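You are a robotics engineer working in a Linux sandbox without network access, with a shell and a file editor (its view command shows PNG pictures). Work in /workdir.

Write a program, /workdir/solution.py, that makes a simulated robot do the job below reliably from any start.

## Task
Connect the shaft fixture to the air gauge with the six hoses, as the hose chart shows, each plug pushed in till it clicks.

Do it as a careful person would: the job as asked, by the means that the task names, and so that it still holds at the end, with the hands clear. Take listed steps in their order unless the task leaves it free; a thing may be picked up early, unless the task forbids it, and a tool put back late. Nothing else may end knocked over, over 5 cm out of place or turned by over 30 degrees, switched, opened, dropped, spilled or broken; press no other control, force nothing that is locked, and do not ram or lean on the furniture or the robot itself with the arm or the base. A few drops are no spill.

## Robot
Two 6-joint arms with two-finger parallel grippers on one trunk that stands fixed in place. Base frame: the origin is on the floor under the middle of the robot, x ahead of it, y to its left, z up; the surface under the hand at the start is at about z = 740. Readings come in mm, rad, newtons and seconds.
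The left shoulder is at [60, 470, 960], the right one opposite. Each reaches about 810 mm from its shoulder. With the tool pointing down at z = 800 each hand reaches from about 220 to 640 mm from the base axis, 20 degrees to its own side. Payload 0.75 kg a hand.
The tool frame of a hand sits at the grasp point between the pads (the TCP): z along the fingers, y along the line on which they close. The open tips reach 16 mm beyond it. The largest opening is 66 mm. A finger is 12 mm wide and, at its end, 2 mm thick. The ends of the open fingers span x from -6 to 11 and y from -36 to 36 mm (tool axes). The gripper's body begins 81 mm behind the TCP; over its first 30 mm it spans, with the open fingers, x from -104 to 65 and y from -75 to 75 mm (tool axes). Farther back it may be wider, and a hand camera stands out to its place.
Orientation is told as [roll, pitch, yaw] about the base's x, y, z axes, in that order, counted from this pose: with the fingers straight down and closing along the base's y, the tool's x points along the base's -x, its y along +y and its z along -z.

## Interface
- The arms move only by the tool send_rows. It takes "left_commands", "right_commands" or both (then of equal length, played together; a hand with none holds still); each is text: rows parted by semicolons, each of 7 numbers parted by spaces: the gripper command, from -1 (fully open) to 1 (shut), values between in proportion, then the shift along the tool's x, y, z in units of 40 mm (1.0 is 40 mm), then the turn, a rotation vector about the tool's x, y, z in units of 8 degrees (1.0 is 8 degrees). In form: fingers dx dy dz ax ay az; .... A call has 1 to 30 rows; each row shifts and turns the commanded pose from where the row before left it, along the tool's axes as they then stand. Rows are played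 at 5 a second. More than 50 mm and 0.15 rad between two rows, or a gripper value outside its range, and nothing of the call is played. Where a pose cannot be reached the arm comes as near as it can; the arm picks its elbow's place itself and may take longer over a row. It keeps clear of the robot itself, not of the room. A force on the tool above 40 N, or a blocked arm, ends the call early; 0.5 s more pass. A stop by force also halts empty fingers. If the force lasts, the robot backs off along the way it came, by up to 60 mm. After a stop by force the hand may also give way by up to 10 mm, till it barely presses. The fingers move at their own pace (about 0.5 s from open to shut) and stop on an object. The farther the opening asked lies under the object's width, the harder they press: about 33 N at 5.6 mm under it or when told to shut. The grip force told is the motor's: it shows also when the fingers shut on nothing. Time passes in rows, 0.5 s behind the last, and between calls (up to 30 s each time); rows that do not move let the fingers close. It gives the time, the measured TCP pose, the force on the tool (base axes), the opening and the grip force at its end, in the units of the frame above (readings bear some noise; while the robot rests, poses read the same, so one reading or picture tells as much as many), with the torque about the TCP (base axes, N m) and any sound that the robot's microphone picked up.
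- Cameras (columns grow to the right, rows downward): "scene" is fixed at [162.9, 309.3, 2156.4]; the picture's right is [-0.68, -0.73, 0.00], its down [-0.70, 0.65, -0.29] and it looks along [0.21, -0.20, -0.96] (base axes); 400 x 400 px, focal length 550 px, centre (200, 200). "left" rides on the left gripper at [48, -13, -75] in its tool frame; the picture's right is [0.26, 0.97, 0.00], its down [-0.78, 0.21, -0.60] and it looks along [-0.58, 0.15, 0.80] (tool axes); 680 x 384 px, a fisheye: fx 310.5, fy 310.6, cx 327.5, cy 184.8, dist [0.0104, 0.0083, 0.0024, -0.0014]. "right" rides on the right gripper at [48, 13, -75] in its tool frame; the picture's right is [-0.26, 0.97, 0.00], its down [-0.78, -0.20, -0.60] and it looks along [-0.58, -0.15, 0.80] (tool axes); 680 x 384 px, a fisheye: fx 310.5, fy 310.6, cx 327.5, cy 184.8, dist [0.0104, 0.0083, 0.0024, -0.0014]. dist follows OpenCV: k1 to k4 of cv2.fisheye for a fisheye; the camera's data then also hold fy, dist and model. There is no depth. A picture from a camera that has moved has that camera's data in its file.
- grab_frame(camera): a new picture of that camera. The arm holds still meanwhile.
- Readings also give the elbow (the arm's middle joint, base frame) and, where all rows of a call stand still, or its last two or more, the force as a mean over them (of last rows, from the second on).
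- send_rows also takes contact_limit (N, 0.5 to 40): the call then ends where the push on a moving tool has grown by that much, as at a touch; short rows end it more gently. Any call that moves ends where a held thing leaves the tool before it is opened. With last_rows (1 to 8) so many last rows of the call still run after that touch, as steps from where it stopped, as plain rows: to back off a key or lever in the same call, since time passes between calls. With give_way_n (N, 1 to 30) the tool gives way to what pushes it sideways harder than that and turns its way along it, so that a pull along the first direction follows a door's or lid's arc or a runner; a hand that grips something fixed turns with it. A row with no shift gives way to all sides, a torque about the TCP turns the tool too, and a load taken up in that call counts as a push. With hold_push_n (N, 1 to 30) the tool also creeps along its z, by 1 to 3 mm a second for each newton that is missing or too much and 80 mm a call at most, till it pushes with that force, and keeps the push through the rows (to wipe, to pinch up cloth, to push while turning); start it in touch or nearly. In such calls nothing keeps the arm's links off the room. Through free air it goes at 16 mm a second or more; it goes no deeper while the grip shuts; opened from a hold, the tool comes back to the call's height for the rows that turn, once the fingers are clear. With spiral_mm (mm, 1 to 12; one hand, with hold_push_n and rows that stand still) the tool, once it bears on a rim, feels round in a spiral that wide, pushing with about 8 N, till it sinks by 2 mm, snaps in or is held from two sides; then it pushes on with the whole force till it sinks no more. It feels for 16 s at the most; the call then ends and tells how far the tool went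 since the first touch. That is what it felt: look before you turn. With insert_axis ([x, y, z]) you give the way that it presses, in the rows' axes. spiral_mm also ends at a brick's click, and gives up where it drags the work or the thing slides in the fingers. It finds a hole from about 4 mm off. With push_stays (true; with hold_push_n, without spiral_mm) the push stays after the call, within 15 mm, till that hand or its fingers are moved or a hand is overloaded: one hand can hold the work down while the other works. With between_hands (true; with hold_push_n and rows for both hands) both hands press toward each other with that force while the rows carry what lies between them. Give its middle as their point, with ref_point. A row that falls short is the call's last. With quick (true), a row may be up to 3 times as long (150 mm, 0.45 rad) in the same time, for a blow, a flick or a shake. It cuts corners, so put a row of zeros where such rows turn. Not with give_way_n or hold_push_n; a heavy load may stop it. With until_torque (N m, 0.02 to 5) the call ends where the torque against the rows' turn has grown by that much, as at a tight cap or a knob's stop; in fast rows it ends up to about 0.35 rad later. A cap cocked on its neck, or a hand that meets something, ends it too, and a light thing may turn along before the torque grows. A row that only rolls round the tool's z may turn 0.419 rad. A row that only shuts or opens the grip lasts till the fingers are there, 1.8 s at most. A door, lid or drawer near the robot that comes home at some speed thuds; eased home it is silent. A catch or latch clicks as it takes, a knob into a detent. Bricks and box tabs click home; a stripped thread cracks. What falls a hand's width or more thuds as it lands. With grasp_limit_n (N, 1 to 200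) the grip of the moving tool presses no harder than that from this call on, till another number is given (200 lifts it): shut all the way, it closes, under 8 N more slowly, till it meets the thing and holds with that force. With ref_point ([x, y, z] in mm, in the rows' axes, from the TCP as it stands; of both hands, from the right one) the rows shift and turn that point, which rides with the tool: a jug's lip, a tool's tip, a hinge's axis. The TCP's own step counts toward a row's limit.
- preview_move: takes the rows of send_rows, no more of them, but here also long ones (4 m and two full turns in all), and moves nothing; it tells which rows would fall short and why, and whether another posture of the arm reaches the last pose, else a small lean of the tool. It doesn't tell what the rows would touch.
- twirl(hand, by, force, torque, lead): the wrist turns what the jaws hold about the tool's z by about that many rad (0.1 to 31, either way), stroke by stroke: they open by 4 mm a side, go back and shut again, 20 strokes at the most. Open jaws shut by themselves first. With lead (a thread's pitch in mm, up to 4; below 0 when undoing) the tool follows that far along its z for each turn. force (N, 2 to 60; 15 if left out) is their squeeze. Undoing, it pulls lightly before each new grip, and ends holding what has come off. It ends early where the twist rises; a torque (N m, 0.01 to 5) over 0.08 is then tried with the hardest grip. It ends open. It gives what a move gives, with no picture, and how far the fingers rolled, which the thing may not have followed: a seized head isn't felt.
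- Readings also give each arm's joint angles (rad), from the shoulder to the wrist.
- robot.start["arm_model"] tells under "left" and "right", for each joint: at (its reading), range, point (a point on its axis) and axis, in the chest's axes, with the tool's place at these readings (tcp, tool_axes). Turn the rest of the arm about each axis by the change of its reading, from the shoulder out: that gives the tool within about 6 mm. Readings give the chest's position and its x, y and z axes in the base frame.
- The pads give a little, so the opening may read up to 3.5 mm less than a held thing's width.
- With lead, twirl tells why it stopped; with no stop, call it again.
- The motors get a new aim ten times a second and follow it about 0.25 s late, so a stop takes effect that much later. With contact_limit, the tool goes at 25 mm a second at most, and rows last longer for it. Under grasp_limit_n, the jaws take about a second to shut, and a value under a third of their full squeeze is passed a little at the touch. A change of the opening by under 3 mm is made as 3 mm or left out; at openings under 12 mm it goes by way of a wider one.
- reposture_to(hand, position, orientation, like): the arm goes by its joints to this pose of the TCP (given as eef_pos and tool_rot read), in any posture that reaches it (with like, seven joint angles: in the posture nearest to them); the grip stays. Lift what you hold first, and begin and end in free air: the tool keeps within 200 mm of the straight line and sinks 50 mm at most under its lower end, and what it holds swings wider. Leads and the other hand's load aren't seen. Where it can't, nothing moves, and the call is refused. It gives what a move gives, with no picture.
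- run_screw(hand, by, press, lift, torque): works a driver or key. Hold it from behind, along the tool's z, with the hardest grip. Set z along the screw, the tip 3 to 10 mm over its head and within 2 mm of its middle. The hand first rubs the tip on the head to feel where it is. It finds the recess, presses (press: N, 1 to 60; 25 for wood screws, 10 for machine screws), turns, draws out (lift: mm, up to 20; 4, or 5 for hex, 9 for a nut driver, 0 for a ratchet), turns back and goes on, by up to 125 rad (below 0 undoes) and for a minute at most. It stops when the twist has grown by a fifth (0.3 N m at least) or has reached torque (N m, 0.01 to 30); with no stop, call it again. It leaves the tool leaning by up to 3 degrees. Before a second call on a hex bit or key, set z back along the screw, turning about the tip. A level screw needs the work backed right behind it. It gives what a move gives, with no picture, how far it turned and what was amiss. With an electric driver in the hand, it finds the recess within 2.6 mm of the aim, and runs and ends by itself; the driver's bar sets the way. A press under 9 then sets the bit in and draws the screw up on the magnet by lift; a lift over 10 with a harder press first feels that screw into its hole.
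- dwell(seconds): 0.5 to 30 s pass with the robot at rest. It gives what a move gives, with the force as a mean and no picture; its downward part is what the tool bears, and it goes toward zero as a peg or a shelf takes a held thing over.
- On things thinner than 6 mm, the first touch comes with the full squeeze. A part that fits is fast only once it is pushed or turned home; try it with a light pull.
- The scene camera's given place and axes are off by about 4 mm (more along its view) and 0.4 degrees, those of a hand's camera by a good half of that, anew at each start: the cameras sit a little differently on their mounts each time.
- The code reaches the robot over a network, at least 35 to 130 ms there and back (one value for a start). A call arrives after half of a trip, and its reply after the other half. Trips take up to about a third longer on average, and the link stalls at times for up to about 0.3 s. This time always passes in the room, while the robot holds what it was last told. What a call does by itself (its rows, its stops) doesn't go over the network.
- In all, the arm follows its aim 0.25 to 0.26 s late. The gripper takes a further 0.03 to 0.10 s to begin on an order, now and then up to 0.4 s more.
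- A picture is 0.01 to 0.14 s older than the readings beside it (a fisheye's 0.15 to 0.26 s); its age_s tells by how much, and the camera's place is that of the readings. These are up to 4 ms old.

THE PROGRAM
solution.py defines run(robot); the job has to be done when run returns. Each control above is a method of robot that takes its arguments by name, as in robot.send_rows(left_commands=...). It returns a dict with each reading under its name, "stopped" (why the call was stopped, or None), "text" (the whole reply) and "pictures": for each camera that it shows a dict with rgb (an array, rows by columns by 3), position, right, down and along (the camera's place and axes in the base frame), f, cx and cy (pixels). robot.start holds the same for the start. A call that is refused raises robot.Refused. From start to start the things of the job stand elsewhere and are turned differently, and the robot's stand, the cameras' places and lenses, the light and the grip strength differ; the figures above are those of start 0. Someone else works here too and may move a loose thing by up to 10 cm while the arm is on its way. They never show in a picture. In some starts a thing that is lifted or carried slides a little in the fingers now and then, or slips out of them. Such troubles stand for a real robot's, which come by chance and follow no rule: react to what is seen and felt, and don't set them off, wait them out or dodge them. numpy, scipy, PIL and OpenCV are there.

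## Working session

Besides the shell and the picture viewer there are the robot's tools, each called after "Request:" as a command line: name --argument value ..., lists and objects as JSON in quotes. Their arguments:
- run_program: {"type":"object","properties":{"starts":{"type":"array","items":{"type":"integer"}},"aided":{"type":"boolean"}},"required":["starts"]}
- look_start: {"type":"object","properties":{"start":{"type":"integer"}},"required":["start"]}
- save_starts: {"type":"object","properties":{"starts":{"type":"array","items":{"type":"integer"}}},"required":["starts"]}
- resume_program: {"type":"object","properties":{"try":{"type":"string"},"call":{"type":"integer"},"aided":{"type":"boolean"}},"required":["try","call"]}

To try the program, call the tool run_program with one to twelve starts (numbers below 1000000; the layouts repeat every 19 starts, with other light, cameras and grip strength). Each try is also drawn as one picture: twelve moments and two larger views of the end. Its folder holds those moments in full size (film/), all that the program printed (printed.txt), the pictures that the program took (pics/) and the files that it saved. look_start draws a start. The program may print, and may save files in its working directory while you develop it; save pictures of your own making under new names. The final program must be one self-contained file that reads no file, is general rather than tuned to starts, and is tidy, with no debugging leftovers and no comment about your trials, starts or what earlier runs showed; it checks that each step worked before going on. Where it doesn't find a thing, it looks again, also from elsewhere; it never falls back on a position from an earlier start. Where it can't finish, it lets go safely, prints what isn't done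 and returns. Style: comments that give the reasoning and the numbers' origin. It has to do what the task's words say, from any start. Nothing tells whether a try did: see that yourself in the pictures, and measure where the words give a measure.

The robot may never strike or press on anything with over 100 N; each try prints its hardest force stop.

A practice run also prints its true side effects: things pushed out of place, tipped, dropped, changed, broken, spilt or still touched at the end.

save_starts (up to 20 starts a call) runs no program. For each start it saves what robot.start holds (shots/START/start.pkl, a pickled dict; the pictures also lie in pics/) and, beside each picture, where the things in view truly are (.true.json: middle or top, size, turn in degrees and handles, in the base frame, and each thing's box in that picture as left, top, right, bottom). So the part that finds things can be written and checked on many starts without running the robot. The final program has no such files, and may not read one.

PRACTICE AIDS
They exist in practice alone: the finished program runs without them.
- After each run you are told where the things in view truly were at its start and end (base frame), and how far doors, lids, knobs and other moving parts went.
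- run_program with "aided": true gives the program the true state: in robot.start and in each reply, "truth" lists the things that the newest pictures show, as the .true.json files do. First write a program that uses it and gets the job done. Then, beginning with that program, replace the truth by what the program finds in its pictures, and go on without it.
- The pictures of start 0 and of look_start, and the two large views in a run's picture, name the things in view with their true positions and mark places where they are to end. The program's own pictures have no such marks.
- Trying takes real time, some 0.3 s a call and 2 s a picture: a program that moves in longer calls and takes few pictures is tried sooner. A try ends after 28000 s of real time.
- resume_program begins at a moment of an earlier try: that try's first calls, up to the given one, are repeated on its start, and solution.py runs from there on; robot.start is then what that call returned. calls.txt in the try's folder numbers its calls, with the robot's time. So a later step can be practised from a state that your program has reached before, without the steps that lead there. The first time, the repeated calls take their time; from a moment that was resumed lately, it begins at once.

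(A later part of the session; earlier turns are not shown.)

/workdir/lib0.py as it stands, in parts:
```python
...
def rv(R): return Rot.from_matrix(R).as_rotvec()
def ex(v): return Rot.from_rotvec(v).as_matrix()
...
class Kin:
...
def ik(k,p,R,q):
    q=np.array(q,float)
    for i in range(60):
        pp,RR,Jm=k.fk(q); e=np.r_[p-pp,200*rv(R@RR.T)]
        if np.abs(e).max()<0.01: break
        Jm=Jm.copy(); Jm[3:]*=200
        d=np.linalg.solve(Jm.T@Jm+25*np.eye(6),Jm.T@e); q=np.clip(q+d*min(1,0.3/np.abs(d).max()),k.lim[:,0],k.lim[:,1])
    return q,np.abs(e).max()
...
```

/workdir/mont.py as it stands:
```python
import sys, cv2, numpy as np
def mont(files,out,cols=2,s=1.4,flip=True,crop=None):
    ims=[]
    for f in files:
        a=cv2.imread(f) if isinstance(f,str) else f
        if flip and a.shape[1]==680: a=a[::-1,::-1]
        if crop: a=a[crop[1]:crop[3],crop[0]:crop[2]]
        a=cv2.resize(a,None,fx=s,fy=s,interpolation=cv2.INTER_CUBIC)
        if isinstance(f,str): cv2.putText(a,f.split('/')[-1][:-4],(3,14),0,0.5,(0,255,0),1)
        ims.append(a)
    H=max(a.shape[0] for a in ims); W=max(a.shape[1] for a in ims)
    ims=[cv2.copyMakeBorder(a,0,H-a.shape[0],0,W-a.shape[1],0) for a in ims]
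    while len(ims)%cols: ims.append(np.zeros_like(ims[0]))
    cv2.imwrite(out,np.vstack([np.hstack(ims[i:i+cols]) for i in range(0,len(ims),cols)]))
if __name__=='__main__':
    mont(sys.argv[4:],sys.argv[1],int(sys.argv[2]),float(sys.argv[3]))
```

View /workdir/v/a.png

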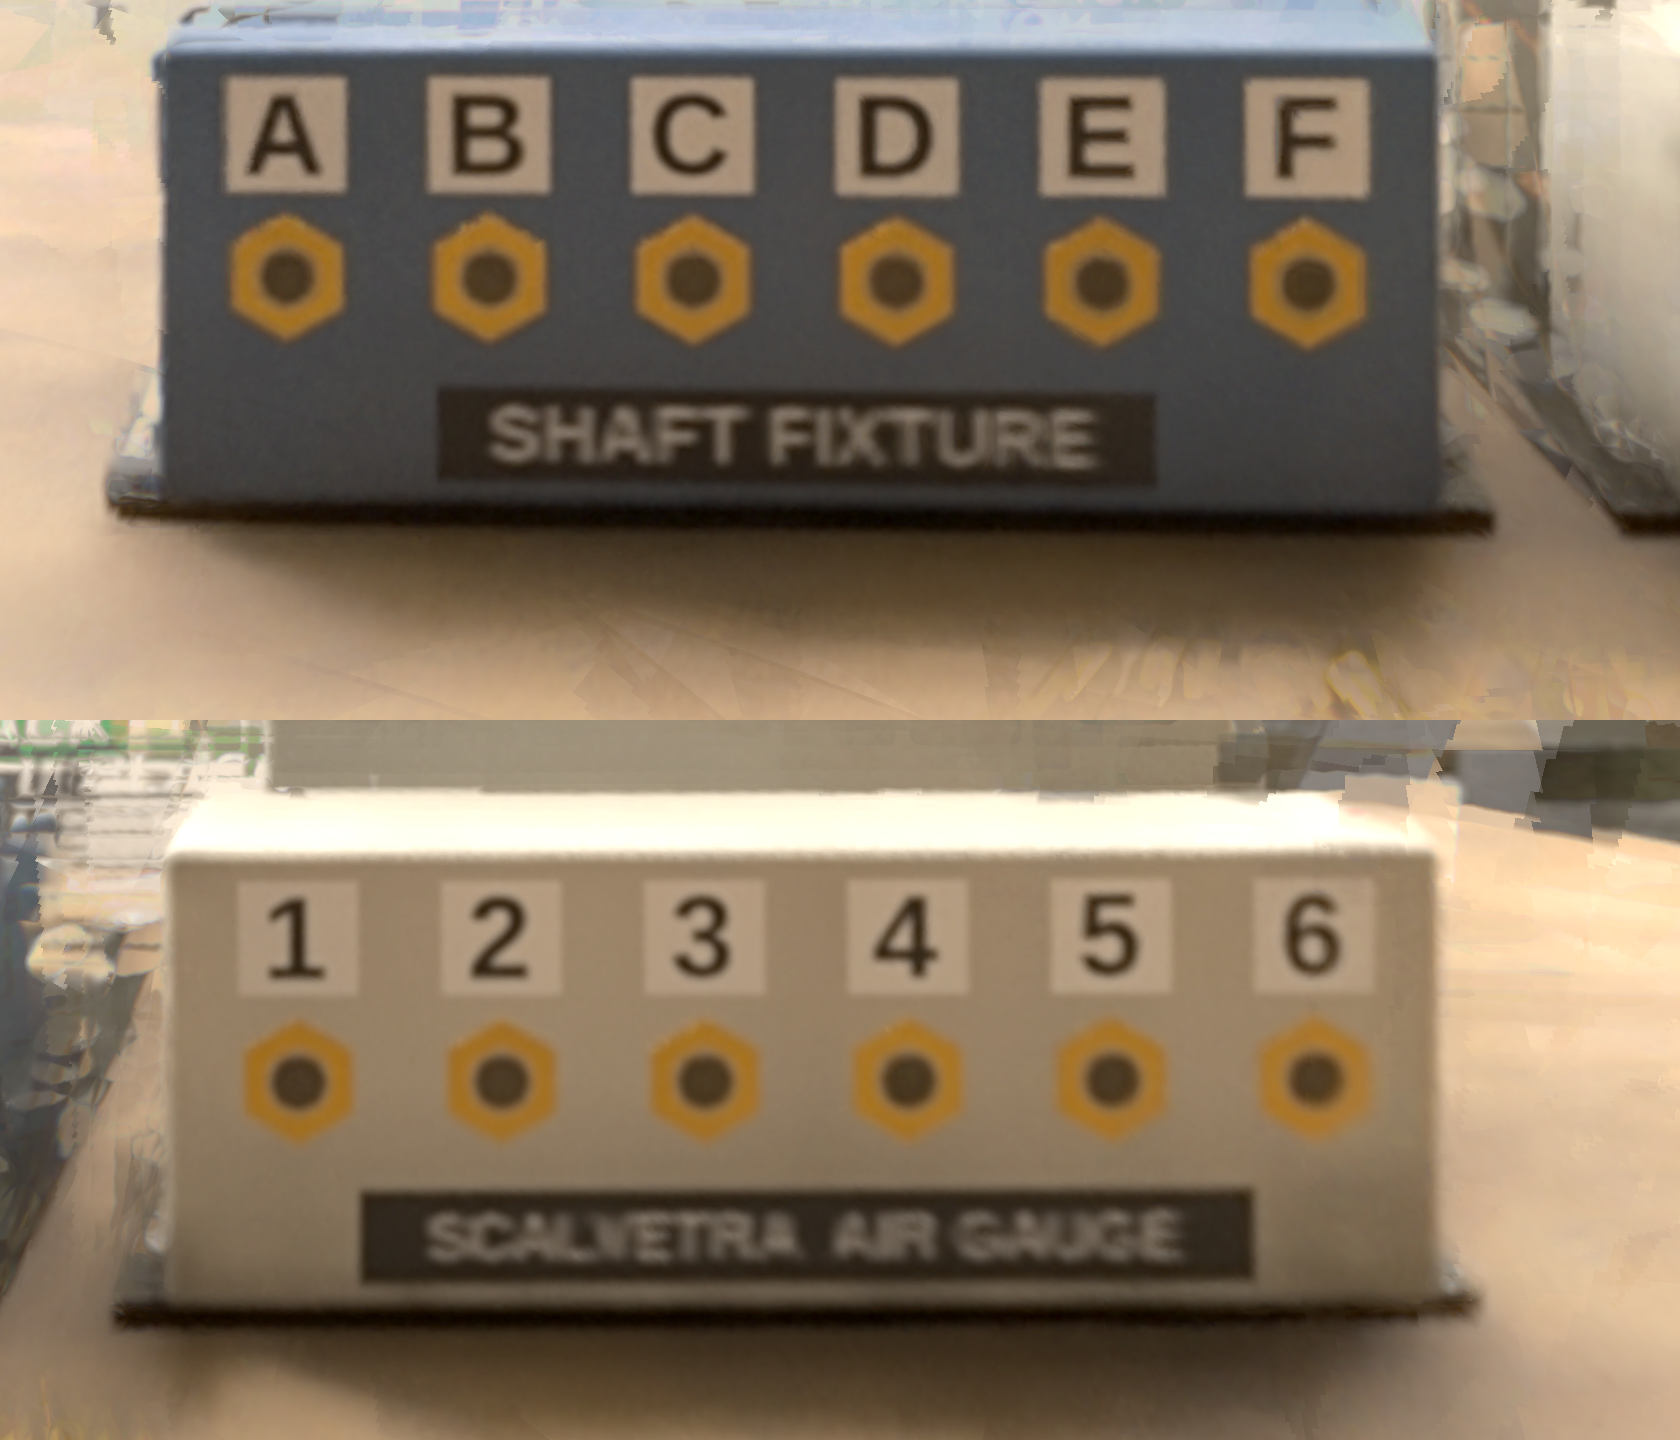

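```bash
cd /workdir; cat > fr.py <<'EOF'
from lib0 import *
np.set_printoptions(precision=1,suppress=True,linewidth=200)
for run in ('003_start0','003_start11','002'):
  if run=='002': break
  D=pickle.load(open(f'runs/{run}/log.pkl','rb'))
  for h in ('left','right'):
    k=Kin(D['start']['arm_model'][h],np.array([0,0,960.])); E=[];S=[]; prev=None
    for r in D['log']:
        if r['cmd'][0]!=h: continue
        q=np.array(r[h+'_joint angles'])[J]; qc,_=ik(k,r['cmd'][1],r['cmd'][2],q)
        if prev is not None and np.linalg.norm(prev[1]-r['cmd'][1])>20:
            a=0.85; q0,_=ik(k,prev[1]+a*(r['cmd'][1]-prev[1]),prev[2]@ex(a*rv(prev[2].T@r['cmd'][2])),qc)
            E.append((q-qc)*1000); S.append((qc-q0)*1000)
        prev=r['cmd']
    E=np.array(E);S=np.array(S)
    print(run,h)
    for j in range(6):
        a=E[S[:,j]>5,j]; b=E[S[:,j]<-5,j]; print('  j',j+1,'up %.1f +- %.1f  down %.1f +- %.1f mrad'%(a.mean(),a.std(),b.mean(),b.std()))
EOF
python3 fr.py
```

```text
003_start0 left
  j 1 up -2.5 +- 2.8  down 4.2 +- 3.0 mrad
  j 2 up -5.2 +- 4.2  down 10.3 +- 4.7 mrad
  j 3 up -6.9 +- 3.2  down 5.4 +- 7.8 mrad
  j 4 up -0.7 +- 5.1  down 1.6 +- 6.5 mrad
  j 5 up 1.5 +- 5.3  down 3.2 +- 4.8 mrad
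  j 6 up -0.8 +- 7.0  down 5.0 +- 6.2 mrad
003_start0 right
  j 1 up -1.7 +- 1.8  down 5.1 +- 2.2 mrad
  j 2 up -4.0 +- 5.3  down 13.6 +- 5.1 mrad
  j 3 up -7.2 +- 5.3  down 4.0 +- 8.9 mrad
  j 4 up 2.0 +- 8.4  down 3.0 +- 9.1 mrad
  j 5 up 0.4 +- 7.7  down 1.4 +- 4.1 mrad
  j 6 up -4.0 +- 6.9  down 1.9 +- 8.2 mrad
003_start11 left
  j 1 up -3.7 +- 2.1  down 4.5 +- 2.9 mrad
  j 2 up -5.2 +- 4.1  down 11.4 +- 3.7 mrad
  j 3 up -9.0 +- 3.1  down 4.9 +- 7.2 mrad
  j 4 up 0.6 +- 6.4  down -0.2 +- 6.8 mrad
  j 5 up -0.8 +- 5.4  down 1.1 +- 3.4 mrad
  j 6 up -1.8 +- 5.6  down 5.1 +- 5.1 mrad
003_start11 right
  j 1 up -1.3 +- 1.3  down 4.5 +- 2.2 mrad
  j 2 up -3.3 +- 2.4  down 14.4 +- 4.3 mrad
  j 3 up -9.6 +- 3.2  down 5.2 +- 5.3 mrad
  j 4 up -3.9 +- 5.2  down -2.0 +- 6.9 mrad
  j 5 up 0.1 +- 3.8  down 3.1 +- 3.6 mrad
  j 6 up -3.1 +- 4.7  down 3.6 +- 5.0 mrad
```

```bash
cd /workdir; mkdir -p src; cat > src/10_base.py <<'EOF'
import cv2
import numpy as np
from scipy.optimize import least_squares
from scipy.spatial.transform import Rotation

HANDS = ("left", "right")
UP = np.array([0.0, 0.0, 1.0])
TOOL_DOWN = np.diag([-1.0, 1.0, -1.0])      # the tool's axes at roll = pitch = yaw = 0
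JOINTS = [0, 1, 3, 4, 5, 6]                 # the third of the seven listed joints is a dummy

BENCH_Z = 740.0
PITCH = 34.0
SOCKET_Z = BENCH_Z + 40.0


def unit(v):
    v = np.asarray(v, float)
    return v / (np.linalg.norm(v, axis=-1, keepdims=True) + 1e-12)


def turn(rotvec):
    """Rotation matrix of a rotation vector."""
    return cv2.Rodrigues(np.asarray(rotvec, float))[0]


def rotvec(matrix):
    return Rotation.from_matrix(matrix).as_rotvec()


def nearest_rotation(matrix):
    u, _, vt = np.linalg.svd(matrix)
    return u @ vt


def heading(yaw):
    return np.array([np.cos(yaw), np.sin(yaw), 0.0])


def tool_axes(lean, yaw=0.0, roll=0.0):
    """Tool axes with the fingertips leaning forward along `yaw`, rolled about that line."""
    return Rotation.from_euler("ZXY", [yaw, roll, -lean]).as_matrix() @ TOOL_DOWN


class Camera:
    """A picture with its lens and its place (axes as columns: right, down, along)."""

    def __init__(self, data):
        self.rgb = np.asarray(data["rgb"])[..., :3]
        self.focal = np.array([data["f"], data.get("fy", data["f"])], float)
        self.centre = np.array([data["cx"], data["cy"]], float)
        self.dist = data.get("dist") if data.get("model") == "fisheye" else None
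        self.R = nearest_rotation(np.array([data["right"], data["down"], data["along"]], float).T)
        self.p = np.array(data["position"], float)

    def _stretch(self, angle):
        k, a = self.dist, angle * angle
        return 1 + a * (k[0] + a * (k[1] + a * (k[2] + a * k[3])))

    def pixel_of(self, q):
        """Pixel of a point given in the camera's own axes."""
        if self.dist is None:
            scale = 1 / np.maximum(q[..., 2], 1e-6)
        else:
            r = np.hypot(q[..., 0], q[..., 1]) + 1e-9
            angle = np.minimum(np.arctan2(r, q[..., 2]), 1.5)
            scale = angle * self._stretch(angle) / r
        return q[..., :2] * scale[..., None] * self.focal + self.centre

    def project(self, points):
        return self.pixel_of((np.asarray(points, float) - self.p) @ self.R)

    def ray_of(self, pixels):
        """Unit rays, in the camera's own axes."""
        xy = (np.asarray(pixels, float) - self.centre) / self.focal
        r = np.linalg.norm(xy, axis=-1, keepdims=True) + 1e-9
        angle = np.arctan(r) if self.dist is None else r
        if self.dist is not None:
            for _ in range(6):
                angle = r / self._stretch(angle)
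        return np.concatenate([xy / r * np.sin(angle), np.cos(angle)], axis=-1)

    def rays(self, pixels):
        return self.ray_of(pixels) @ self.R.T

    def sample(self, points, image=None):
        """The picture's values at an array (rows, columns, 3) of points; 0 outside."""
        uv = self.project(points).astype(np.float32)
        image = self.rgb if image is None else image
        return cv2.remap(image, uv[..., 0], uv[..., 1], cv2.INTER_LINEAR)


def plane_grid(origin, across, down, half_width, half_height, step):
    """Points of a plane as a picture: `across` along its columns, `down` along its rows."""
    u = np.arange(-round(half_width / step), round(half_width / step) + 1) * step
    v = np.arange(-round(half_height / step), round(half_height / step) + 1) * step
    return origin + u[None, :, None] * across + v[:, None, None] * down


class Chain:
    """An arm's kinematics, from the arm model that the robot tells."""

    def __init__(self, model, chest):
        self.at = np.array(model["at"])[JOINTS]
        self.points = np.array(model["point"])[JOINTS] + chest
        self.axes = unit(np.array(model["axis"])[JOINTS])
        self.limits = np.array(model["range"])[JOINTS]
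        self.tcp = np.array(model["tcp"]) + chest
        self.tool = nearest_rotation(np.array(model["tool_axes"]).T)

    def forward(self, q):
        """Tool position and axes, and a point on and the direction of each joint's axis."""
        R, t, points, axes = np.eye(3), np.zeros(3), [], []
        for point, axis, angle in zip(self.points, self.axes, q - self.at):
            points.append(R @ point + t)
            axes.append(R @ axis)
            step = turn(axis * angle)
            t, R = t + R @ (point - step @ point), R @ step
        return R @ self.tcp + t, R @ self.tool, np.array(points), np.array(axes)

    def inverse(self, p, R, q):
        """Joint angles for a pose, sought from q on; None if there are none."""
        q = np.array(q, float)
        for _ in range(40):
            here, axes_here, points, axes = self.forward(q)
            miss = np.r_[p - here, 200 * cv2.Rodrigues(R @ axes_here.T)[0].ravel()]
            if np.abs(miss).max() < 0.02:
                return q
            jac = np.vstack([np.cross(axes, here - points).T, 200 * axes.T])
            step = np.linalg.solve(jac.T @ jac + 9 * np.eye(6), jac.T @ miss)
            q = np.clip(q + step * min(1, 0.4 / np.abs(step).max()), *self.limits.T)
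        return None
EOF
cat > src/20_survey.py <<'EOF'
def socket_pattern(step):
    """A socket's yellowness: a hexagon 19 mm across the flats round a 9 mm hole."""
    fine = step / 4
    n = (2 * round(13 / step) + 1) * 4
    u, v = np.meshgrid(*[(np.arange(n) - (n - 1) / 2) * fine] * 2)
    ring = (np.maximum(np.abs(u), np.abs(u) / 2 + np.abs(v) * 0.866) < 9.5) & (np.hypot(u, v) > 4.6)
    small = cv2.resize(ring.astype(np.float32), (n // 4, n // 4), interpolation=cv2.INTER_AREA)
    return cv2.GaussianBlur(small, (0, 0), 0.6 / step)


def yellowness(rgb):
    rgb = rgb.astype(np.float32)
    return rgb[..., 0] - rgb[..., 2]


def peak(score):
    """Column and row of a map's maximum, to a fraction of a cell; None on the map's rim."""
    row, col = np.unravel_index(np.argmax(score), score.shape)
    if not (0 < row < score.shape[0] - 1 and 0 < col < score.shape[1] - 1):
        return None

    def vertex(a, b, c):
        return 0.5 * (a - c) / (a - 2 * b + c - 1e-9)
    return np.array([col + vertex(*score[row, col - 1:col + 2]), row + vertex(*score[row - 1:row + 2, col])])


def socket_candidates(view):
    """Pixels that look like a socket, with the distance that their size suggests."""
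    pattern, image, found = socket_pattern(1.5), yellowness(view.rgb), []
    ahead = unit(view.R[:, 2] * [1, 1, 0])
    for distance in 110 * 1.17 ** np.arange(9):
        centre = view.p + ahead * distance
        centre[2] = SOCKET_Z
        grid = plane_grid(centre, np.cross(ahead, UP), -UP, 1.3 * distance, 110, 1.5)
        flat = view.sample(grid, image)
        score = cv2.matchTemplate(flat, pattern, cv2.TM_CCOEFF_NORMED)
        depth = cv2.matchTemplate(flat, pattern - pattern.mean(), cv2.TM_CCORR) / (pattern.var() * pattern.size)
        best = (score == cv2.dilate(score, np.ones((9, 9)))) & (score > 0.62) & (depth > 14)
        for row, col in zip(*np.nonzero(best)):
            point = grid[row + len(pattern) // 2, col + len(pattern) // 2]
            found.append((score[row, col], point))
    kept = []
    for _, point in sorted(found, key=lambda f: -f[0]):
        reach = np.linalg.norm(point - view.p)
        if all(np.linalg.norm(unit(point - view.p) - unit(k - view.p)) > 8 / reach for k in kept):
            kept.append(point)
    return np.array(kept).reshape(-1, 3)


def socket_rows(view):
    """Runs of three or more evenly spaced sockets, each as points from left to right."""
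    spots = socket_candidates(view)
    rays, reach = unit(spots - view.p), np.linalg.norm(spots - view.p, axis=1)
    rows = []
    for mid in range(len(spots)):
        near = [i for i in range(len(spots)) if i != mid and np.linalg.norm(rays[i] - rays[mid]) < 50 / reach[mid]]
        for a in near:
            for b in near:
                if rays[a, 1] <= rays[b, 1]:
                    continue
                # The middle one is the mean of its neighbours, and these are two pitches apart.
                (s, t), *_ = np.linalg.lstsq(np.c_[rays[a], rays[b]], 2 * rays[mid], rcond=None)
                if min(s, t) <= 0:
                    continue
                scale = 2 * PITCH / np.linalg.norm(s * rays[a] - t * rays[b])
                line = np.r_[scale * rays[mid], unit(t * rays[b] - s * rays[a])]
                if abs(np.log(scale / reach[mid])) < 0.3 and line[4] < -0.7:
                    rows.append(grow_row(line, rays))
    kept = []
    for members, points in sorted(rows, key=lambda r: -len(r[0])):
        if len(members) >= 3 and not any(set(members) & set(m) for m, _ in kept):
            kept.append((members, points))
    return [view.p + points for _, points in kept]


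def grow_row(line, rays):
    """Extend a line (point, direction) pitch by pitch over the rays that lie on it."""
    steps, members = [], []
    for step in (0, 1, -1, 2, -2, 3, -3, 4, -4):
        point = line[:3] + step * PITCH * line[3:]
        miss = np.linalg.norm(np.cross(rays, point), axis=1)
        if miss.min() > 3.0 or (step and step - np.sign(step) not in steps):
            continue
        steps.append(step)
        members.append(int(miss.argmin()))
        if len(steps) >= 3:
            def misses(x):
                points = x[:3] + np.outer(steps, unit(x[3:])) * PITCH
                return np.r_[(unit(points) - rays[members]).ravel() * 300, np.linalg.norm(x[3:]) - 1]
            line = least_squares(misses, line).x
            line[3:] = unit(line[3:])
    return members, line[:3] + np.outer(sorted(steps), line[3:]) * PITCH


class Survey:
    """Where the sockets are, and how the arms' readings differ from the truth.

    The readings' error behaves like a constant offset of each joint plus an offset of the
    camera on its mount. Both are fitted, with the places of the two blocks, to all sockets
    seen so far. The layout of x: per arm 6 joint offsets, 3 mount shifts and 3 mount turns;
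    per block x, y of its middle and its yaw; then the height of the sockets.
    """
    ARM = {"left": 0, "right": 12}
    BLOCK = {"fixture": 24, "gauge": 27}
    HEIGHT = 30

    def __init__(self, chains):
        self.chains = chains
        arm = np.r_[np.radians([0.5, 0.4, 0.4, 2.5, 2.5, 2.5]), [2.5] * 3, np.radians([0.3] * 3)]
        self.spread = np.r_[arm, arm, [1e3, 1e3, 1.0] * 2, 0.3]
        self.x = np.zeros(len(self.spread))
        self.x[self.HEIGHT] = SOCKET_Z
        self.prior = self.x.copy()
        self.known = set()
        self.sightings = []

    def offsets(self, hand):
        return self.x[self.ARM[hand]:][:6]

    def block(self, name):
        """Middle of a block's row of sockets, and the direction in which plugs go in."""
        x, y, yaw = self.x[self.BLOCK[name]:][:3]
        return np.array([x, y, self.x[self.HEIGHT]]), heading(yaw)

    def socket(self, name, index):
        middle, inward = self.block(name)
        return middle + np.cross(inward, UP) * PITCH * (index - 2.5)

    def place(self, view):
        """Give a hand's view its true place, and the true tool pose at that moment."""
        x = self.x[self.ARM[view.hand]:][:12]
        chain = self.chains[view.hand]
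        read_p, read_R, _, _ = chain.forward(view.q)
        p, R, view.joint_points, view.joint_axes = chain.forward(view.q + x[:6])
        change = R @ read_R.T
        view.p = p + change @ (view.told_p - read_p) + R @ x[6:9]
        view.R = turn(R @ x[9:12]) @ change @ view.told_R
        view.tool_R = change @ view.told_R @ view.mount_R.T
        view.tool_p = view.p - view.tool_R @ (view.mount_p + x[6:9])
        return view

    def adopt(self, name, points, view):
        """Take a block's six sockets, as one view has them, for its first place."""
        across = points[-1] - points[0]
        start = self.BLOCK[name]
        self.x[start:start + 3] = self.prior[start:start + 3] = \
            *points.mean(0)[:2], np.arctan2(across[0], -across[1])
        self.known.add(name)
        self.add(view, [(name, i, pixel) for i, pixel in enumerate(view.project(points))])

    def measure(self, view, name, index, reach):
        """Pixel of a socket, sought within `reach` mm of where it should be; None if hidden."""
        inward, step = self.block(name)[1], 0.5
        centre = self.socket(name, index)
        if unit(centre - view.p) @ inward < 0.55:
            return None
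        pattern = socket_pattern(step)
        across = np.cross(inward, UP)
        flat = view.sample(plane_grid(centre, across, -UP, 13 + reach, 13 + reach, step), yellowness(view.rgb))
        score = cv2.matchTemplate(flat, pattern, cv2.TM_CCOEFF_NORMED)
        spot = peak(score)
        if spot is None or score.max() < 0.8:
            return None
        u, v = (spot - (len(score) - 1) / 2) * step
        return view.project(centre + u * across - v * UP)

    def observe(self, view, reach=14, skip=()):
        """Add the sockets that a view shows; tells how many there were."""
        seen = [(name, i, self.measure(view, name, i, reach))
                for name in sorted(self.known) for i in range(6) if (name, i) not in skip]
        seen = [s for s in seen if s[2] is not None]
        if seen:
            self.add(view, seen)
        return len(seen)

    def add(self, view, seen):
        self.sightings.append((view, seen))
        self.fit()
        self.place(view)

    def fit(self):
        """Gauss-Newton with priors. A view's errors are partly shared by its points: the
        model of the arm is good to about 0.35 mm and 0.07 degrees, a point to 0.3 pixels."""
        wobble = np.r_[[0.35] * 3, np.radians([0.07] * 3)]
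        for _ in range(4):
            normal = np.diag(self.spread ** -2.0)
            pull = (self.prior - self.x) / self.spread ** 2
            for view, seen in self.sightings:
                self.place(view)
                jac, shared, miss = self._linearise(view, seen)
                noise = shared * wobble ** 2 @ shared.T
                weight = np.linalg.inv(noise + 0.3 ** 2 * np.eye(len(miss)))
                if self.sightings[-1][0] is not view:
                    weight /= max(1.0, miss @ weight @ miss / (4 * len(miss)))
                normal += jac.T @ weight @ jac
                pull += jac.T @ weight @ miss
            self.x += np.linalg.solve(normal, pull)
        self.covariance = np.linalg.inv(normal)

    def _linearise(self, view, seen):
        points = np.array([self.socket(name, i) for name, i, _ in seen])
        pixels = view.project(points)
        by_point = np.stack([(view.project(points + 0.01 * e) - pixels) / 0.01 for e in np.eye(3)], -1)
        by_turn = np.cross(by_point, (points - view.p)[:, None])
        jac = np.zeros((len(seen), 2, len(self.x)))
        arm = self.ARM[view.hand]
        jac[..., arm:arm + 6] = by_turn @ view.joint_axes.T \
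            - by_point @ np.cross(view.joint_axes, view.p - view.joint_points).T
        jac[..., arm + 6:arm + 9] = -by_point @ view.tool_R
        jac[..., arm + 9:arm + 12] = by_turn @ view.tool_R
        jac[..., self.HEIGHT] = by_point[..., 2]
        for k, (name, i, _) in enumerate(seen):
            start = self.BLOCK[name]
            jac[k, :, start:start + 2] = by_point[k, :, :2]
            jac[k, :, start + 2] = by_point[k] @ self.block(name)[1] * PITCH * (i - 2.5)
        miss = np.array([pixel for _, _, pixel in seen]) - pixels
        return jac.reshape(-1, len(self.x)), np.concatenate([by_point, by_turn], -1).reshape(-1, 6), miss.ravel()


MOUNT = {}


class HandView(Camera):
    def __init__(self, data, hand, q, mount):
        super().__init__(data)
        self.hand, self.q = hand, q
        self.told_p, self.told_R = self.p, self.R
        self.mount_p, self.mount_R = mount
EOF
cat > dev.py <<'EOF'
import glob, pickle, json, sys, time
for _f in sorted(glob.glob('/workdir/src/*.py')): exec(compile(open(_f).read(),_f,'exec'))
np.set_printoptions(precision=2,suppress=True,linewidth=200)
def rot_of(rpy): return Rotation.from_euler('xyz',rpy).as_matrix()@TOOL_DOWN
def mounts(s):
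    m={}
    for h in HANDS:
        c=Camera(s['pictures'][h]); k=s['arm_model'][h]; R=nearest_rotation(np.array(k['tool_axes']).T); p=np.array(k['tcp'])+[0,0,960]
        R=rot_of(s[h+'_tool_rot']); p=np.array(s[h+'_eef_pos'])
        m[h]=(R.T@(c.p-p),R.T@c.R)
    return m
def oldviews(run):
    D=pickle.load(open(f'/workdir/runs/{run}/log.pkl','rb')); s=D['start']; M=mounts(s)
    ch={h:Chain(s['arm_model'][h],np.array([0,0,960.])) for h in HANDS}
    V=[]
    for p in D['pics']:
        if p['cam']=='scene': continue
        v=HandView(p,p['cam'],np.array(p['read'][p['cam']+'_joint angles'])[JOINTS],M[p['cam']]); v.width=p['read'][p['cam']+'_width']; v.truth=p['truth']; V.append(v)
    return ch,V,s
EOF
cat > t1.py <<'EOF'
from dev import *
for h in HANDS:
    M=[mounts(pickle.load(open(f'shots/{i}/start.pkl','rb')))[h] for i in range(19)]
    print(h,np.mean([m[0] for m in M],0),np.std([m[0] for m in M],0)); print(np.round(nearest_rotation(np.mean([m[1] for m in M],0)).T,4).tolist())
for run in ('003_start11','003_start0'):
    ch,V,s=oldviews(run); S=Survey(ch); t=time.time()
    for i,v in enumerate(V):
        if v.width<60: continue
        S.place(v); rows=socket_rows(v); print(i,[(len(r),r[0].round().tolist()) for r in rows],end=' ') if i%5==0 else None
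        for r in rows:
            name='fixture' if r.mean(0)[1]>-110 else 'gauge'
            if len(r)==6 and name not in S.known: S.adopt(name,r,v); print('ADOPT',name,i)
    print(time.time()-t)
    for rep in range(1):
      for i,v in enumerate(V):
        if v.width>60: S.place(v); S.observe(v)
    print(S.known,[len(x[1]) for x in S.sightings],time.time()-t)
    sd=np.sqrt(np.diag(S.covariance)); k=np.array(([57.3]*6+[1]*3+[57.3]*3)*2+[1,1,57.3]*2+[1])
    print(S.x*k); print(sd*k)
    print('res',np.array([np.abs(S._linearise(S.place(v),s)[2]).mean() for v,s in S.sightings]))
    pickle.dump(S.x,open(f'v/x_{run}.pkl','wb'))
EOF
python3 t1.py
```

```text
left [ 48.19 -12.53 -73.45] [0.15 0.14 0.19]
[[0.2558, 0.9667, -0.0003], [-0.7755, 0.2051, -0.5971], [-0.5771, 0.1529, 0.8022]]
right [ 47.49  12.35 -74.69] [0.33 0.17 0.26]
[[-0.2559, 0.9667, -0.0006], [-0.7755, -0.2056, -0.597], [-0.5772, -0.1523, 0.8023]]
0 [(5, [533.0, 143.0, 774.0]), (5, [537.0, 144.0, 797.0])] 5 [(5, [528.0, 134.0, 774.0]), (4, [536.0, 67.0, 801.0])] ADOPT fixture 6
10 [(5, [545.0, 137.0, 783.0]), (5, [551.0, 138.0, 806.0])] 15 [(6, [544.0, 145.0, 783.0]), (6, [542.0, 145.0, 808.0])] 20 [] 25 [(3, [538.0, 142.0, 784.0])] 30 [] 35 [(6, [539.0, 133.0, 778.0]), (4, [538.0, 66.0, 808.0])] ADOPT gauge 43
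45 [(5, [518.0, -154.0, 778.0])] 50 [(4, [514.0, -126.0, 783.0])] 55 [(3, [508.0, 28.0, 782.0]), (3, [508.0, 27.0, 806.0])] 60 [(5, [529.0, -124.0, 775.0])] 65 [(6, [510.0, 131.0, 777.0]), (6, [510.0, 132.0, 802.0])] 70 [(3, [522.0, -224.0, 779.0])] 75 [(5, [516.0, -128.0, 777.0])] 5.653372049331665
{'gauge', 'fixture'} [6, 6, 4, 4, 1, 3, 4, 4, 6, 6, 5, 2, 5, 3, 6, 2, 3, 6, 6, 5, 3, 3, 5, 4, 4, 6, 2, 3, 1, 3, 5, 2, 3, 6, 2, 1, 6, 3, 4, 1, 5, 5, 6, 7, 7, 6, 5, 3, 8, 7, 5, 6, 9, 8, 4, 5, 8, 6, 5, 7, 9, 8, 5, 9, 8, 4, 6, 6, 7, 8, 7, 6, 7] 12.517130613327026
[   1.96    0.61   -0.09   -3.62   -2.22   -2.31    1.34   -0.     -2.72   -0.08    0.11    0.04   -0.96    0.24    0.17    1.23    1.39    5.76   -6.68    0.12    3.46   -0.08   -0.2     0.07
  534.17   24.17   -0.7   531.18 -231.95   -0.7   780.49]
[0.05 0.07 0.08 0.05 0.05 0.3  0.46 0.51 0.53 0.06 0.07 0.3  0.06 0.07 0.07 0.04 0.05 0.3  0.34 0.4  0.42 0.05 0.05 0.3  0.47 0.53 0.07 0.43 0.53 0.08 0.28]
res [0.12 0.74 0.08 0.16 0.07 0.23 0.09 0.12 0.11 0.18 0.09 0.1  0.06 0.35 0.11 0.28 0.06 0.07 0.14 0.16 0.19 0.15 0.15 0.13 0.11 0.07 0.19 0.13 0.2  0.32 0.06 0.22 0.16 0.08 0.3  0.29 0.09 0.13 0.69
 0.21 0.29 0.29 0.14 0.13 0.28 0.24 0.33 0.15 0.21 0.39 0.14 0.2  0.1  0.22 0.36 0.2  0.23 0.06 0.07 0.18 0.3  0.26 0.1  0.49 0.16 0.57 0.11 0.56 0.29 0.26 0.17 0.23 0.12]
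0 [(4, [540.0, 123.0, 781.0]), (4, [541.0, 124.0, 806.0])] 5 [(4, [536.0, 88.0, 781.0]), (4, [541.0, 88.0, 804.0])] ADOPT fixture 6
10 [(4, [548.0, 116.0, 777.0]), (4, [538.0, 117.0, 806.0])] 15 [(5, [542.0, 118.0, 777.0]), (5, [539.0, 119.0, 802.0])] 20 [] 25 [] 30 [] 35 [(5, [539.0, 79.0, 780.0]), (3, [549.0, 43.0, 799.0])] ADOPT gauge 43
45 [(5, [510.0, -167.0, 779.0])] 50 [(4, [518.0, -136.0, 779.0])] 55 [(3, [514.0, 19.0, 778.0]), (3, [514.0, 18.0, 803.0])] 60 [(5, [517.0, -128.0, 779.0])] 65 [(6, [515.0, 121.0, 776.0]), (6, [513.0, 121.0, 801.0])] 70 [(3, [531.0, -237.0, 771.0])] 75 [(4, [521.0, -137.0, 775.0])] 4.324951171875
{'gauge', 'fixture'} [6, 6, 4, 2, 2, 3, 4, 6, 5, 4, 1, 4, 2, 5, 3, 3, 5, 6, 4, 4, 3, 4, 4, 3, 6, 2, 3, 2, 3, 4, 1, 5, 2, 1, 4, 3, 8, 4, 5, 5, 6, 8, 7, 4, 4, 3, 8, 7, 3, 6, 9, 9, 5, 4, 6, 5, 4, 5, 6, 8, 4, 8, 7, 2, 6, 5, 6, 6, 7, 5, 6] 11.117955207824707
[  -0.26    0.75    0.1    -1.02   -1.6     0.48   -1.3     5.61   -6.5     0.23   -0.09   -0.07   -2.53    0.35    0.01    1.15    2.74    2.36   -3.06   -2.73    1.54   -0.2    -0.07    0.05
  542.78   39.98   -0.97  534.5  -249.73   -1.87  780.19]
[0.06 0.08 0.09 0.05 0.06 0.31 0.51 0.54 0.62 0.07 0.08 0.3  0.06 0.07 0.07 0.04 0.05 0.3  0.36 0.42 0.43 0.06 0.06 0.3  0.51 0.58 0.08 0.44 0.58 0.08 0.28]
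res [0.58 0.28 0.77 1.37 0.67 1.43 1.1  0.51 0.73 0.6  0.54 0.65 3.05 0.48 0.65 1.02 0.53 1.45 0.58 0.62 0.65 1.33 0.98 0.98 1.   0.95 0.49 0.31 1.03 0.56 0.44 0.71 2.22 3.41 0.39 0.4  0.31 0.69 0.12
 0.72 0.13 0.46 1.01 0.54 0.9  0.39 0.65 0.83 0.3  0.19 0.43 0.43 0.48 0.41 0.62 0.38 0.36 0.46 0.58 0.26 0.33 0.43 0.21 1.19 0.4  0.7  0.54 0.34 0.43 0.31 0.44]
```

```bash
cd /workdir; python3 - <<'EOF'
s=open('src/20_survey.py').read()
s=s.replace("""            found.append((score[row, col], point))
""","""            if is_brass_ring(view, point, np.cross(ahead, UP)):
                found.append((score[row, col], point))
""")
s=s.replace("""def socket_candidates(view):""","""def is_brass_ring(view, centre, across):
    \"\"\"Tells a socket from a label with a round letter: brass has hardly any blue in it.\"\"\"
    angles = np.arange(12)[None, :, None] * np.pi / 6
    ring = view.sample(centre + 7.2 * (np.cos(angles) * across + np.sin(angles) * UP))[0]
    red, _, blue = np.median(ring, axis=0)
    return blue < 0.5 * red


def socket_candidates(view):""")
s=s.replace("[0.5, 0.4, 0.4, 2.5, 2.5, 2.5]), [2.5] * 3","[1.5, 0.5, 0.4, 2.5, 2.5, 2.5]), [3.0] * 3")
open('src/20_survey.py','w').write(s)
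EOF
sed -i 's/^for h in HANDS:/for h in []:/; s/if i%5==0 else/if i%15==0 else/' t1.py; python3 t1.py | cut -c1-250; python3 -c "
from dev import *
for run in ('003_start11','003_start0'):
  D=pickle.load(open(f'runs/{run}/log.pkl','rb'))
  for h in HANDS:
    M=[]
    for p in D['pics']:
        if p['cam']!=h: continue
        c=Camera(p); R=rot_of(p['read'][h+'_tool_rot']); M.append(np.r_[R.T@(c.p-p['read'][h+'_eef_pos']),(R.T@c.R).T.ravel()])
    print(h,np.round(np.mean(M,0),4).tolist(),np.std(M,0)[:3])
"
```

```text
0 [(5, [533.0, 143.0, 774.0])] ADOPT fixture 6
15 [(6, [544.0, 146.0, 783.0])] 30 [] ADOPT gauge 43
45 [(5, [517.0, -152.0, 778.0])] 60 [(5, [526.0, -120.0, 777.0])] 75 [(5, [516.0, -127.0, 777.0])] 4.166764259338379
{'gauge', 'fixture'} [6, 6, 4, 4, 1, 3, 4, 4, 6, 6, 5, 2, 5, 3, 6, 2, 3, 6, 6, 5, 3, 3, 5, 4, 4, 6, 2, 3, 1, 3, 5, 2, 3, 6, 2, 1, 6, 3, 4, 1, 5, 5, 6, 7, 7, 6, 5, 3, 8, 7, 5, 6, 9, 8, 4, 5, 8, 6, 5, 7, 9, 8, 5, 9, 8, 4, 6, 6, 7, 8, 7, 6, 7] 10.671808
[   1.98    0.62   -0.1    -3.62   -2.22   -2.3     1.29    0.03   -2.71   -0.08    0.11    0.04   -0.97    0.24    0.18    1.23    1.39    5.75   -6.69    0.09    3.43   -0.08   -0.2     0.08
  534.15   24.06   -0.71  531.15 -232.06   -0.7   780.48]
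[0.05 0.08 0.08 0.05 0.05 0.3  0.46 0.52 0.53 0.06 0.07 0.3  0.06 0.07 0.08 0.04 0.05 0.3  0.35 0.4  0.42 0.05 0.05 0.3  0.47 0.53 0.07 0.43 0.53 0.08 0.28]
res [0.13 0.73 0.08 0.15 0.07 0.23 0.08 0.12 0.11 0.19 0.07 0.11 0.06 0.36 0.12 0.29 0.05 0.07 0.12 0.18 0.18 0.12 0.12 0.1  0.09 0.05 0.19 0.11 0.2  0.32 0.07 0.24 0.16 0.08 0.29 0.32 0.09 0.12 0.68
 0.22 0.28 0.29 0.13 0.12 0.28 0.23 0.32 0.14 0.2  0.38 0.14 0.19 0.1  0.21 0.36 0.2  0.22 0.07 0.07 0.18 0.3  0.25 0.09 0.48 0.15 0.56 0.11 0.55 0.29 0.26 0.17 0.23 0.11]
0 [(4, [540.0, 123.0, 781.0])] ADOPT fixture 6
15 [(5, [542.0, 119.0, 777.0])] 30 [] ADOPT gauge 43
45 [(5, [510.0, -165.0, 779.0])] 60 [(5, [533.0, -140.0, 773.0])] 75 [(4, [521.0, -135.0, 775.0])] 4.351990222930908
{'gauge', 'fixture'} [6, 6, 4, 2, 2, 3, 4, 6, 5, 4, 1, 4, 2, 5, 3, 3, 5, 6, 4, 3, 3, 4, 4, 3, 6, 2, 3, 2, 3, 4, 1, 5, 2, 1, 4, 3, 6, 1, 5, 5, 5, 8, 8, 4, 5, 3, 8, 7, 4, 6, 9, 9, 6, 5, 7, 5, 4, 6, 7, 8, 5, 9, 8, 3, 6, 6, 7, 6, 7, 5, 7] 10.852175235748
[   1.25    0.34    0.03   -1.03   -1.98    1.01    0.6    -0.22   -2.08   -0.36   -0.07   -0.02   -1.21    0.43   -0.26    1.13    2.74    2.63   -2.65    1.14    1.52    0.02    0.      0.04
  533.21   21.22   -0.9   529.54 -234.78   -0.82  780.78]
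[0.06 0.08 0.08 0.05 0.06 0.31 0.49 0.55 0.59 0.07 0.08 0.3  0.06 0.07 0.08 0.04 0.05 0.3  0.36 0.41 0.43 0.06 0.05 0.3  0.5  0.55 0.07 0.44 0.55 0.08 0.28]
res [0.26 0.43 0.13 0.09 0.17 0.34 0.06 0.19 0.06 0.13 0.39 0.03 0.38 0.14 0.19 0.14 0.12 0.07 0.23 0.1  0.25 0.49 0.4  0.55 0.2  0.07 0.17 0.1  0.34 0.2  0.02 0.09 0.31 0.15 0.21 0.4  0.57 0.8  0.32
 0.58 0.17 0.19 0.29 0.55 0.45 0.14 0.17 0.45 0.3  0.21 0.13 0.17 0.34 0.35 0.09 0.26 0.34 0.46 0.33 0.27 0.33 0.58 0.38 0.29 0.08 0.57 0.43 0.39 0.37 0.4  0.28]
left [48.2441, -12.6227, -73.5415, 0.2551, 0.9669, 0.0006, -0.7759, 0.2051, -0.5966, -0.5769, 0.1517, 0.8026] [0.16 0.15 0.16]
right [48.3248, 12.6399, -74.1148, -0.257, 0.9664, 0.0006, -0.7755, -0.2058, -0.5968, -0.5767, -0.1539, 0.8024] [0.12 0.17 0.12]
left [48.2163, -12.5726, -73.4576, 0.2561, 0.9666, -0.0003, -0.7751, 0.2052, -0.5976, -0.5776, 0.1533, 0.8018] [0.17 0.16 0.14]
right [47.3262, 12.3702, -74.8023, -0.256, 0.9667, -0.0008, -0.7752, -0.2057, -0.5973, -0.5776, -0.1523, 0.802] [0.17 0.17 0.18]
```

```bash
cd /workdir; cat > t2.py <<'EOF'
from dev import *
from mont import mont
ims=[]
for run in ('003_start11','003_start0'):
    ch,V,s=oldviews(run); S=Survey(ch); S.x=pickle.load(open(f'v/x_{run}.pkl','rb'))
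    for h in HANDS:
        W=[v for v in V if v.hand==h and v.width<60]
        for v in (W[0],W[3]):
            S.place(v); k=3; im=cv2.resize((255*(v.rgb[:,:,::-1]/255.)**0.6).astype(np.uint8),None,fx=k,fy=k,interpolation=cv2.INTER_CUBIC)
            for sg in (-1,1):
                for x,y,z,c in ((6,0,16,(0,0,255)),(-6,0,16,(0,255,0)),(6,2,16,(255,0,0)),(0,0,0,(255,255,0))):
                    u=v.project(v.tool_p+v.tool_R@[x,sg*(v.width/2+y),z]); cv2.circle(im,tuple(((u+.5)*k).astype(int)),3,c,-1)
            ims.append(im[::-1,::-1][k*170:k*310,k*220:k*(460 if v.width>30 else 460)].copy())
mont(ims,'v/a.png',2,1)
EOF
python3 t2.py
```

```text
(no output)
```

View /workdir/v/a.png

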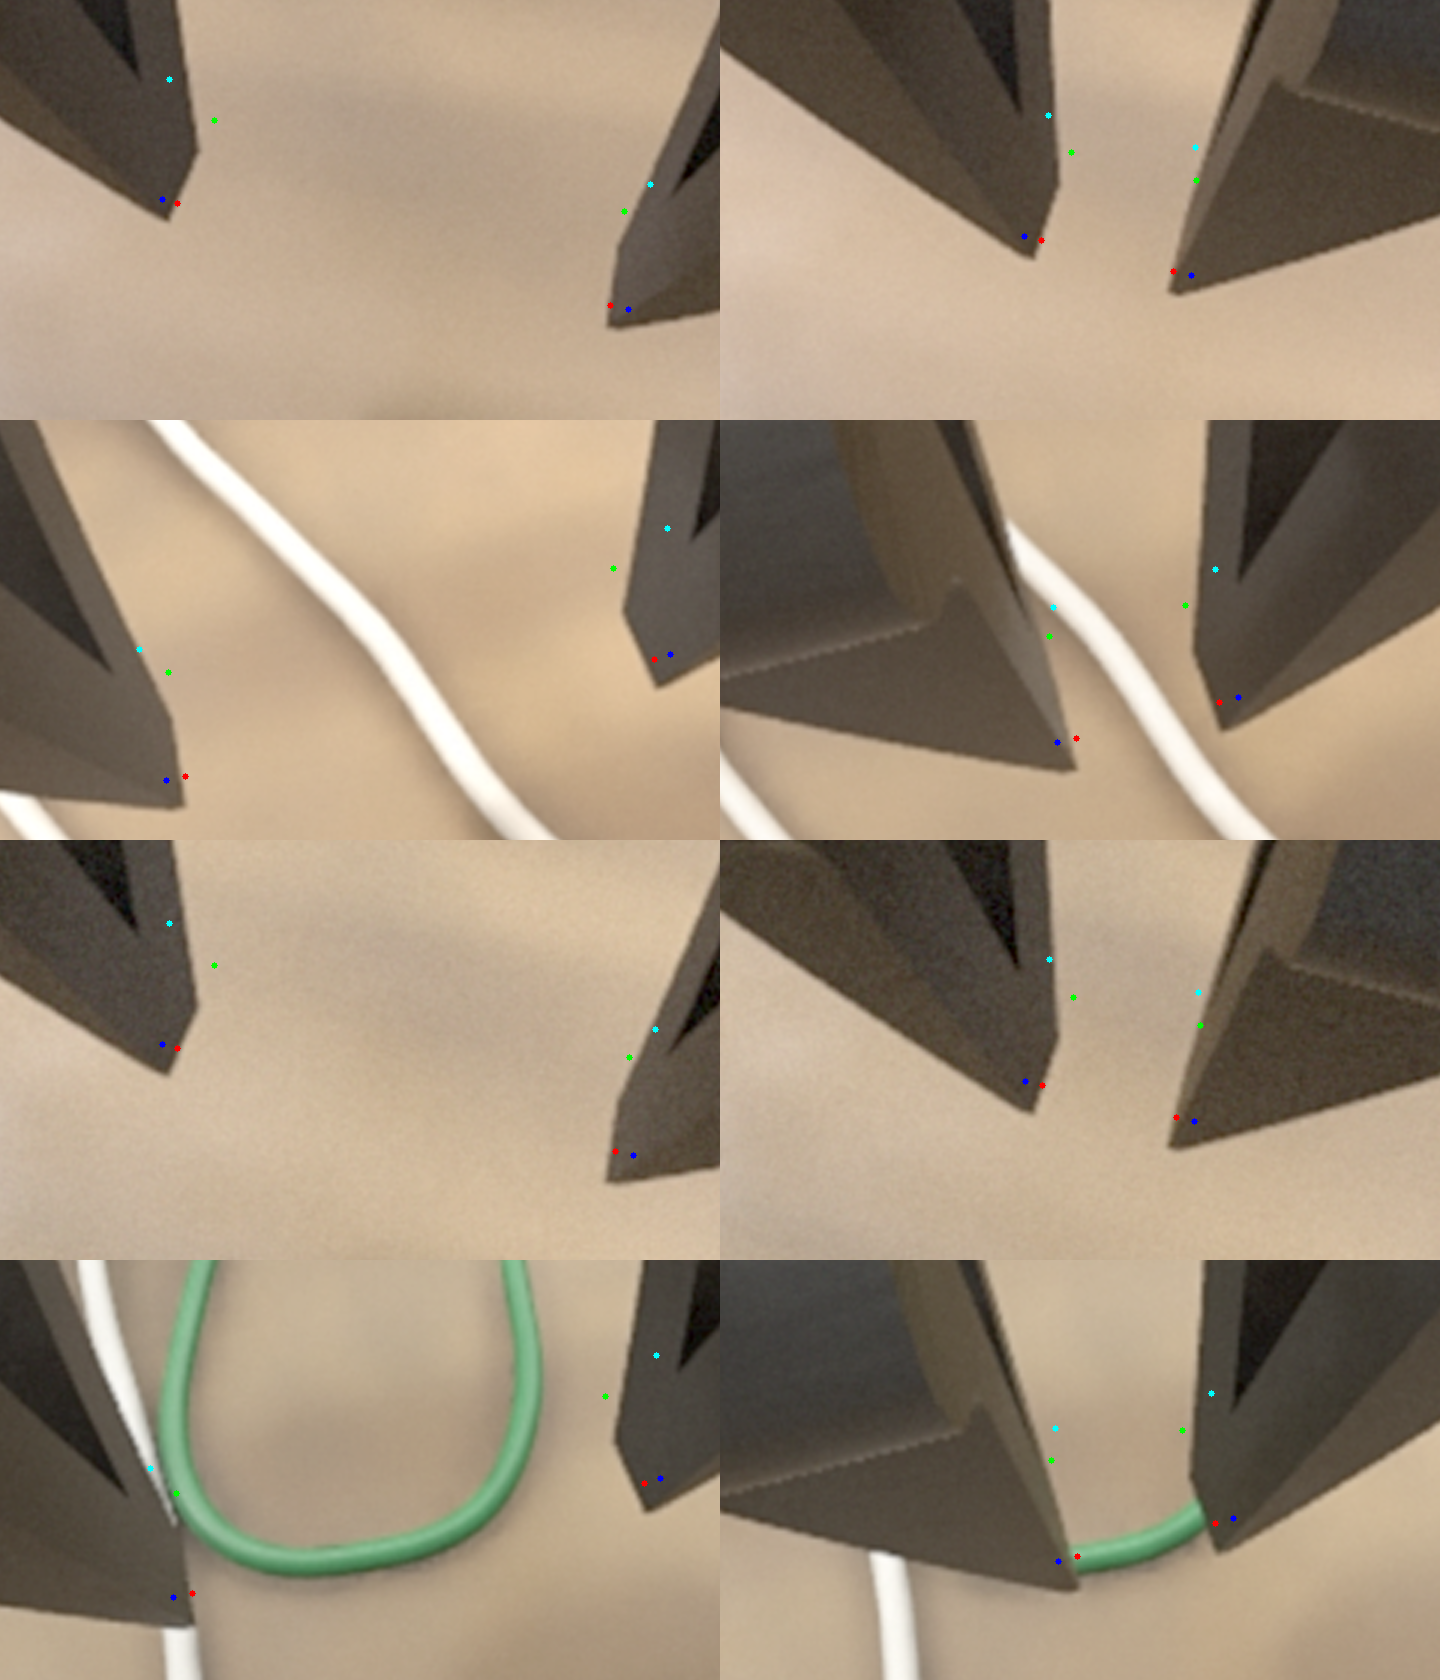

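```bash
cd /workdir; cat > t3.py <<'EOF'
from dev import *
from mont import mont
ims=[]
run='003_start11'
ch,V,s=oldviews(run); S=Survey(ch); S.x=pickle.load(open(f'v/x_{run}.pkl','rb'))
T=V[0].truth; C=[]
for v in V:
    S.place(v)
for t in T:
    if 'plug' not in t['name']: continue
    hose=[x for x in T if x['name']==t['name'].split()[0]+' air hose'][0]; c=np.array(t['centre']); k=np.array(hose['corners']); e=k[np.linalg.norm(k-c,axis=1).argmin()]; a=unit((c-e)*[1,1,0])
    for v in V:
        d=v.p-c; u=v.project(c)
        if 30<u[0]<650 and 20<u[1]<360 and v.width>60 and v.rgb[int(u[1]),int(u[0])].max()>110: C.append((np.linalg.norm(d)/(0.2+unit(d)[2])**2,v,c,a,t['name'],np.linalg.norm(c-e)))
C.sort(key=lambda x:x[0])
for _,v,c,a,n,L in C[:12]:
    im=v.sample(plane_grid(c,a,np.cross(a,UP),40,16,0.125))[:,:,::-1].copy()
    for x in range(-40,41,5): cv2.line(im,(320+8*x,128-(12 if x%25==0 else 4)),(320+8*x,128+4),(255,0,0),1)
    d=v.p-c; cv2.putText(im,f'{n} {L:.0f} cam {d@a:.0f} {d@np.cross(a,UP):.0f} {d[2]:.0f}',(3,14),0,0.5,(0,0,0),1); ims.append(im)
mont(ims,'v/a.png',3,1)
EOF
python3 t3.py
```

```text
(no output)
```

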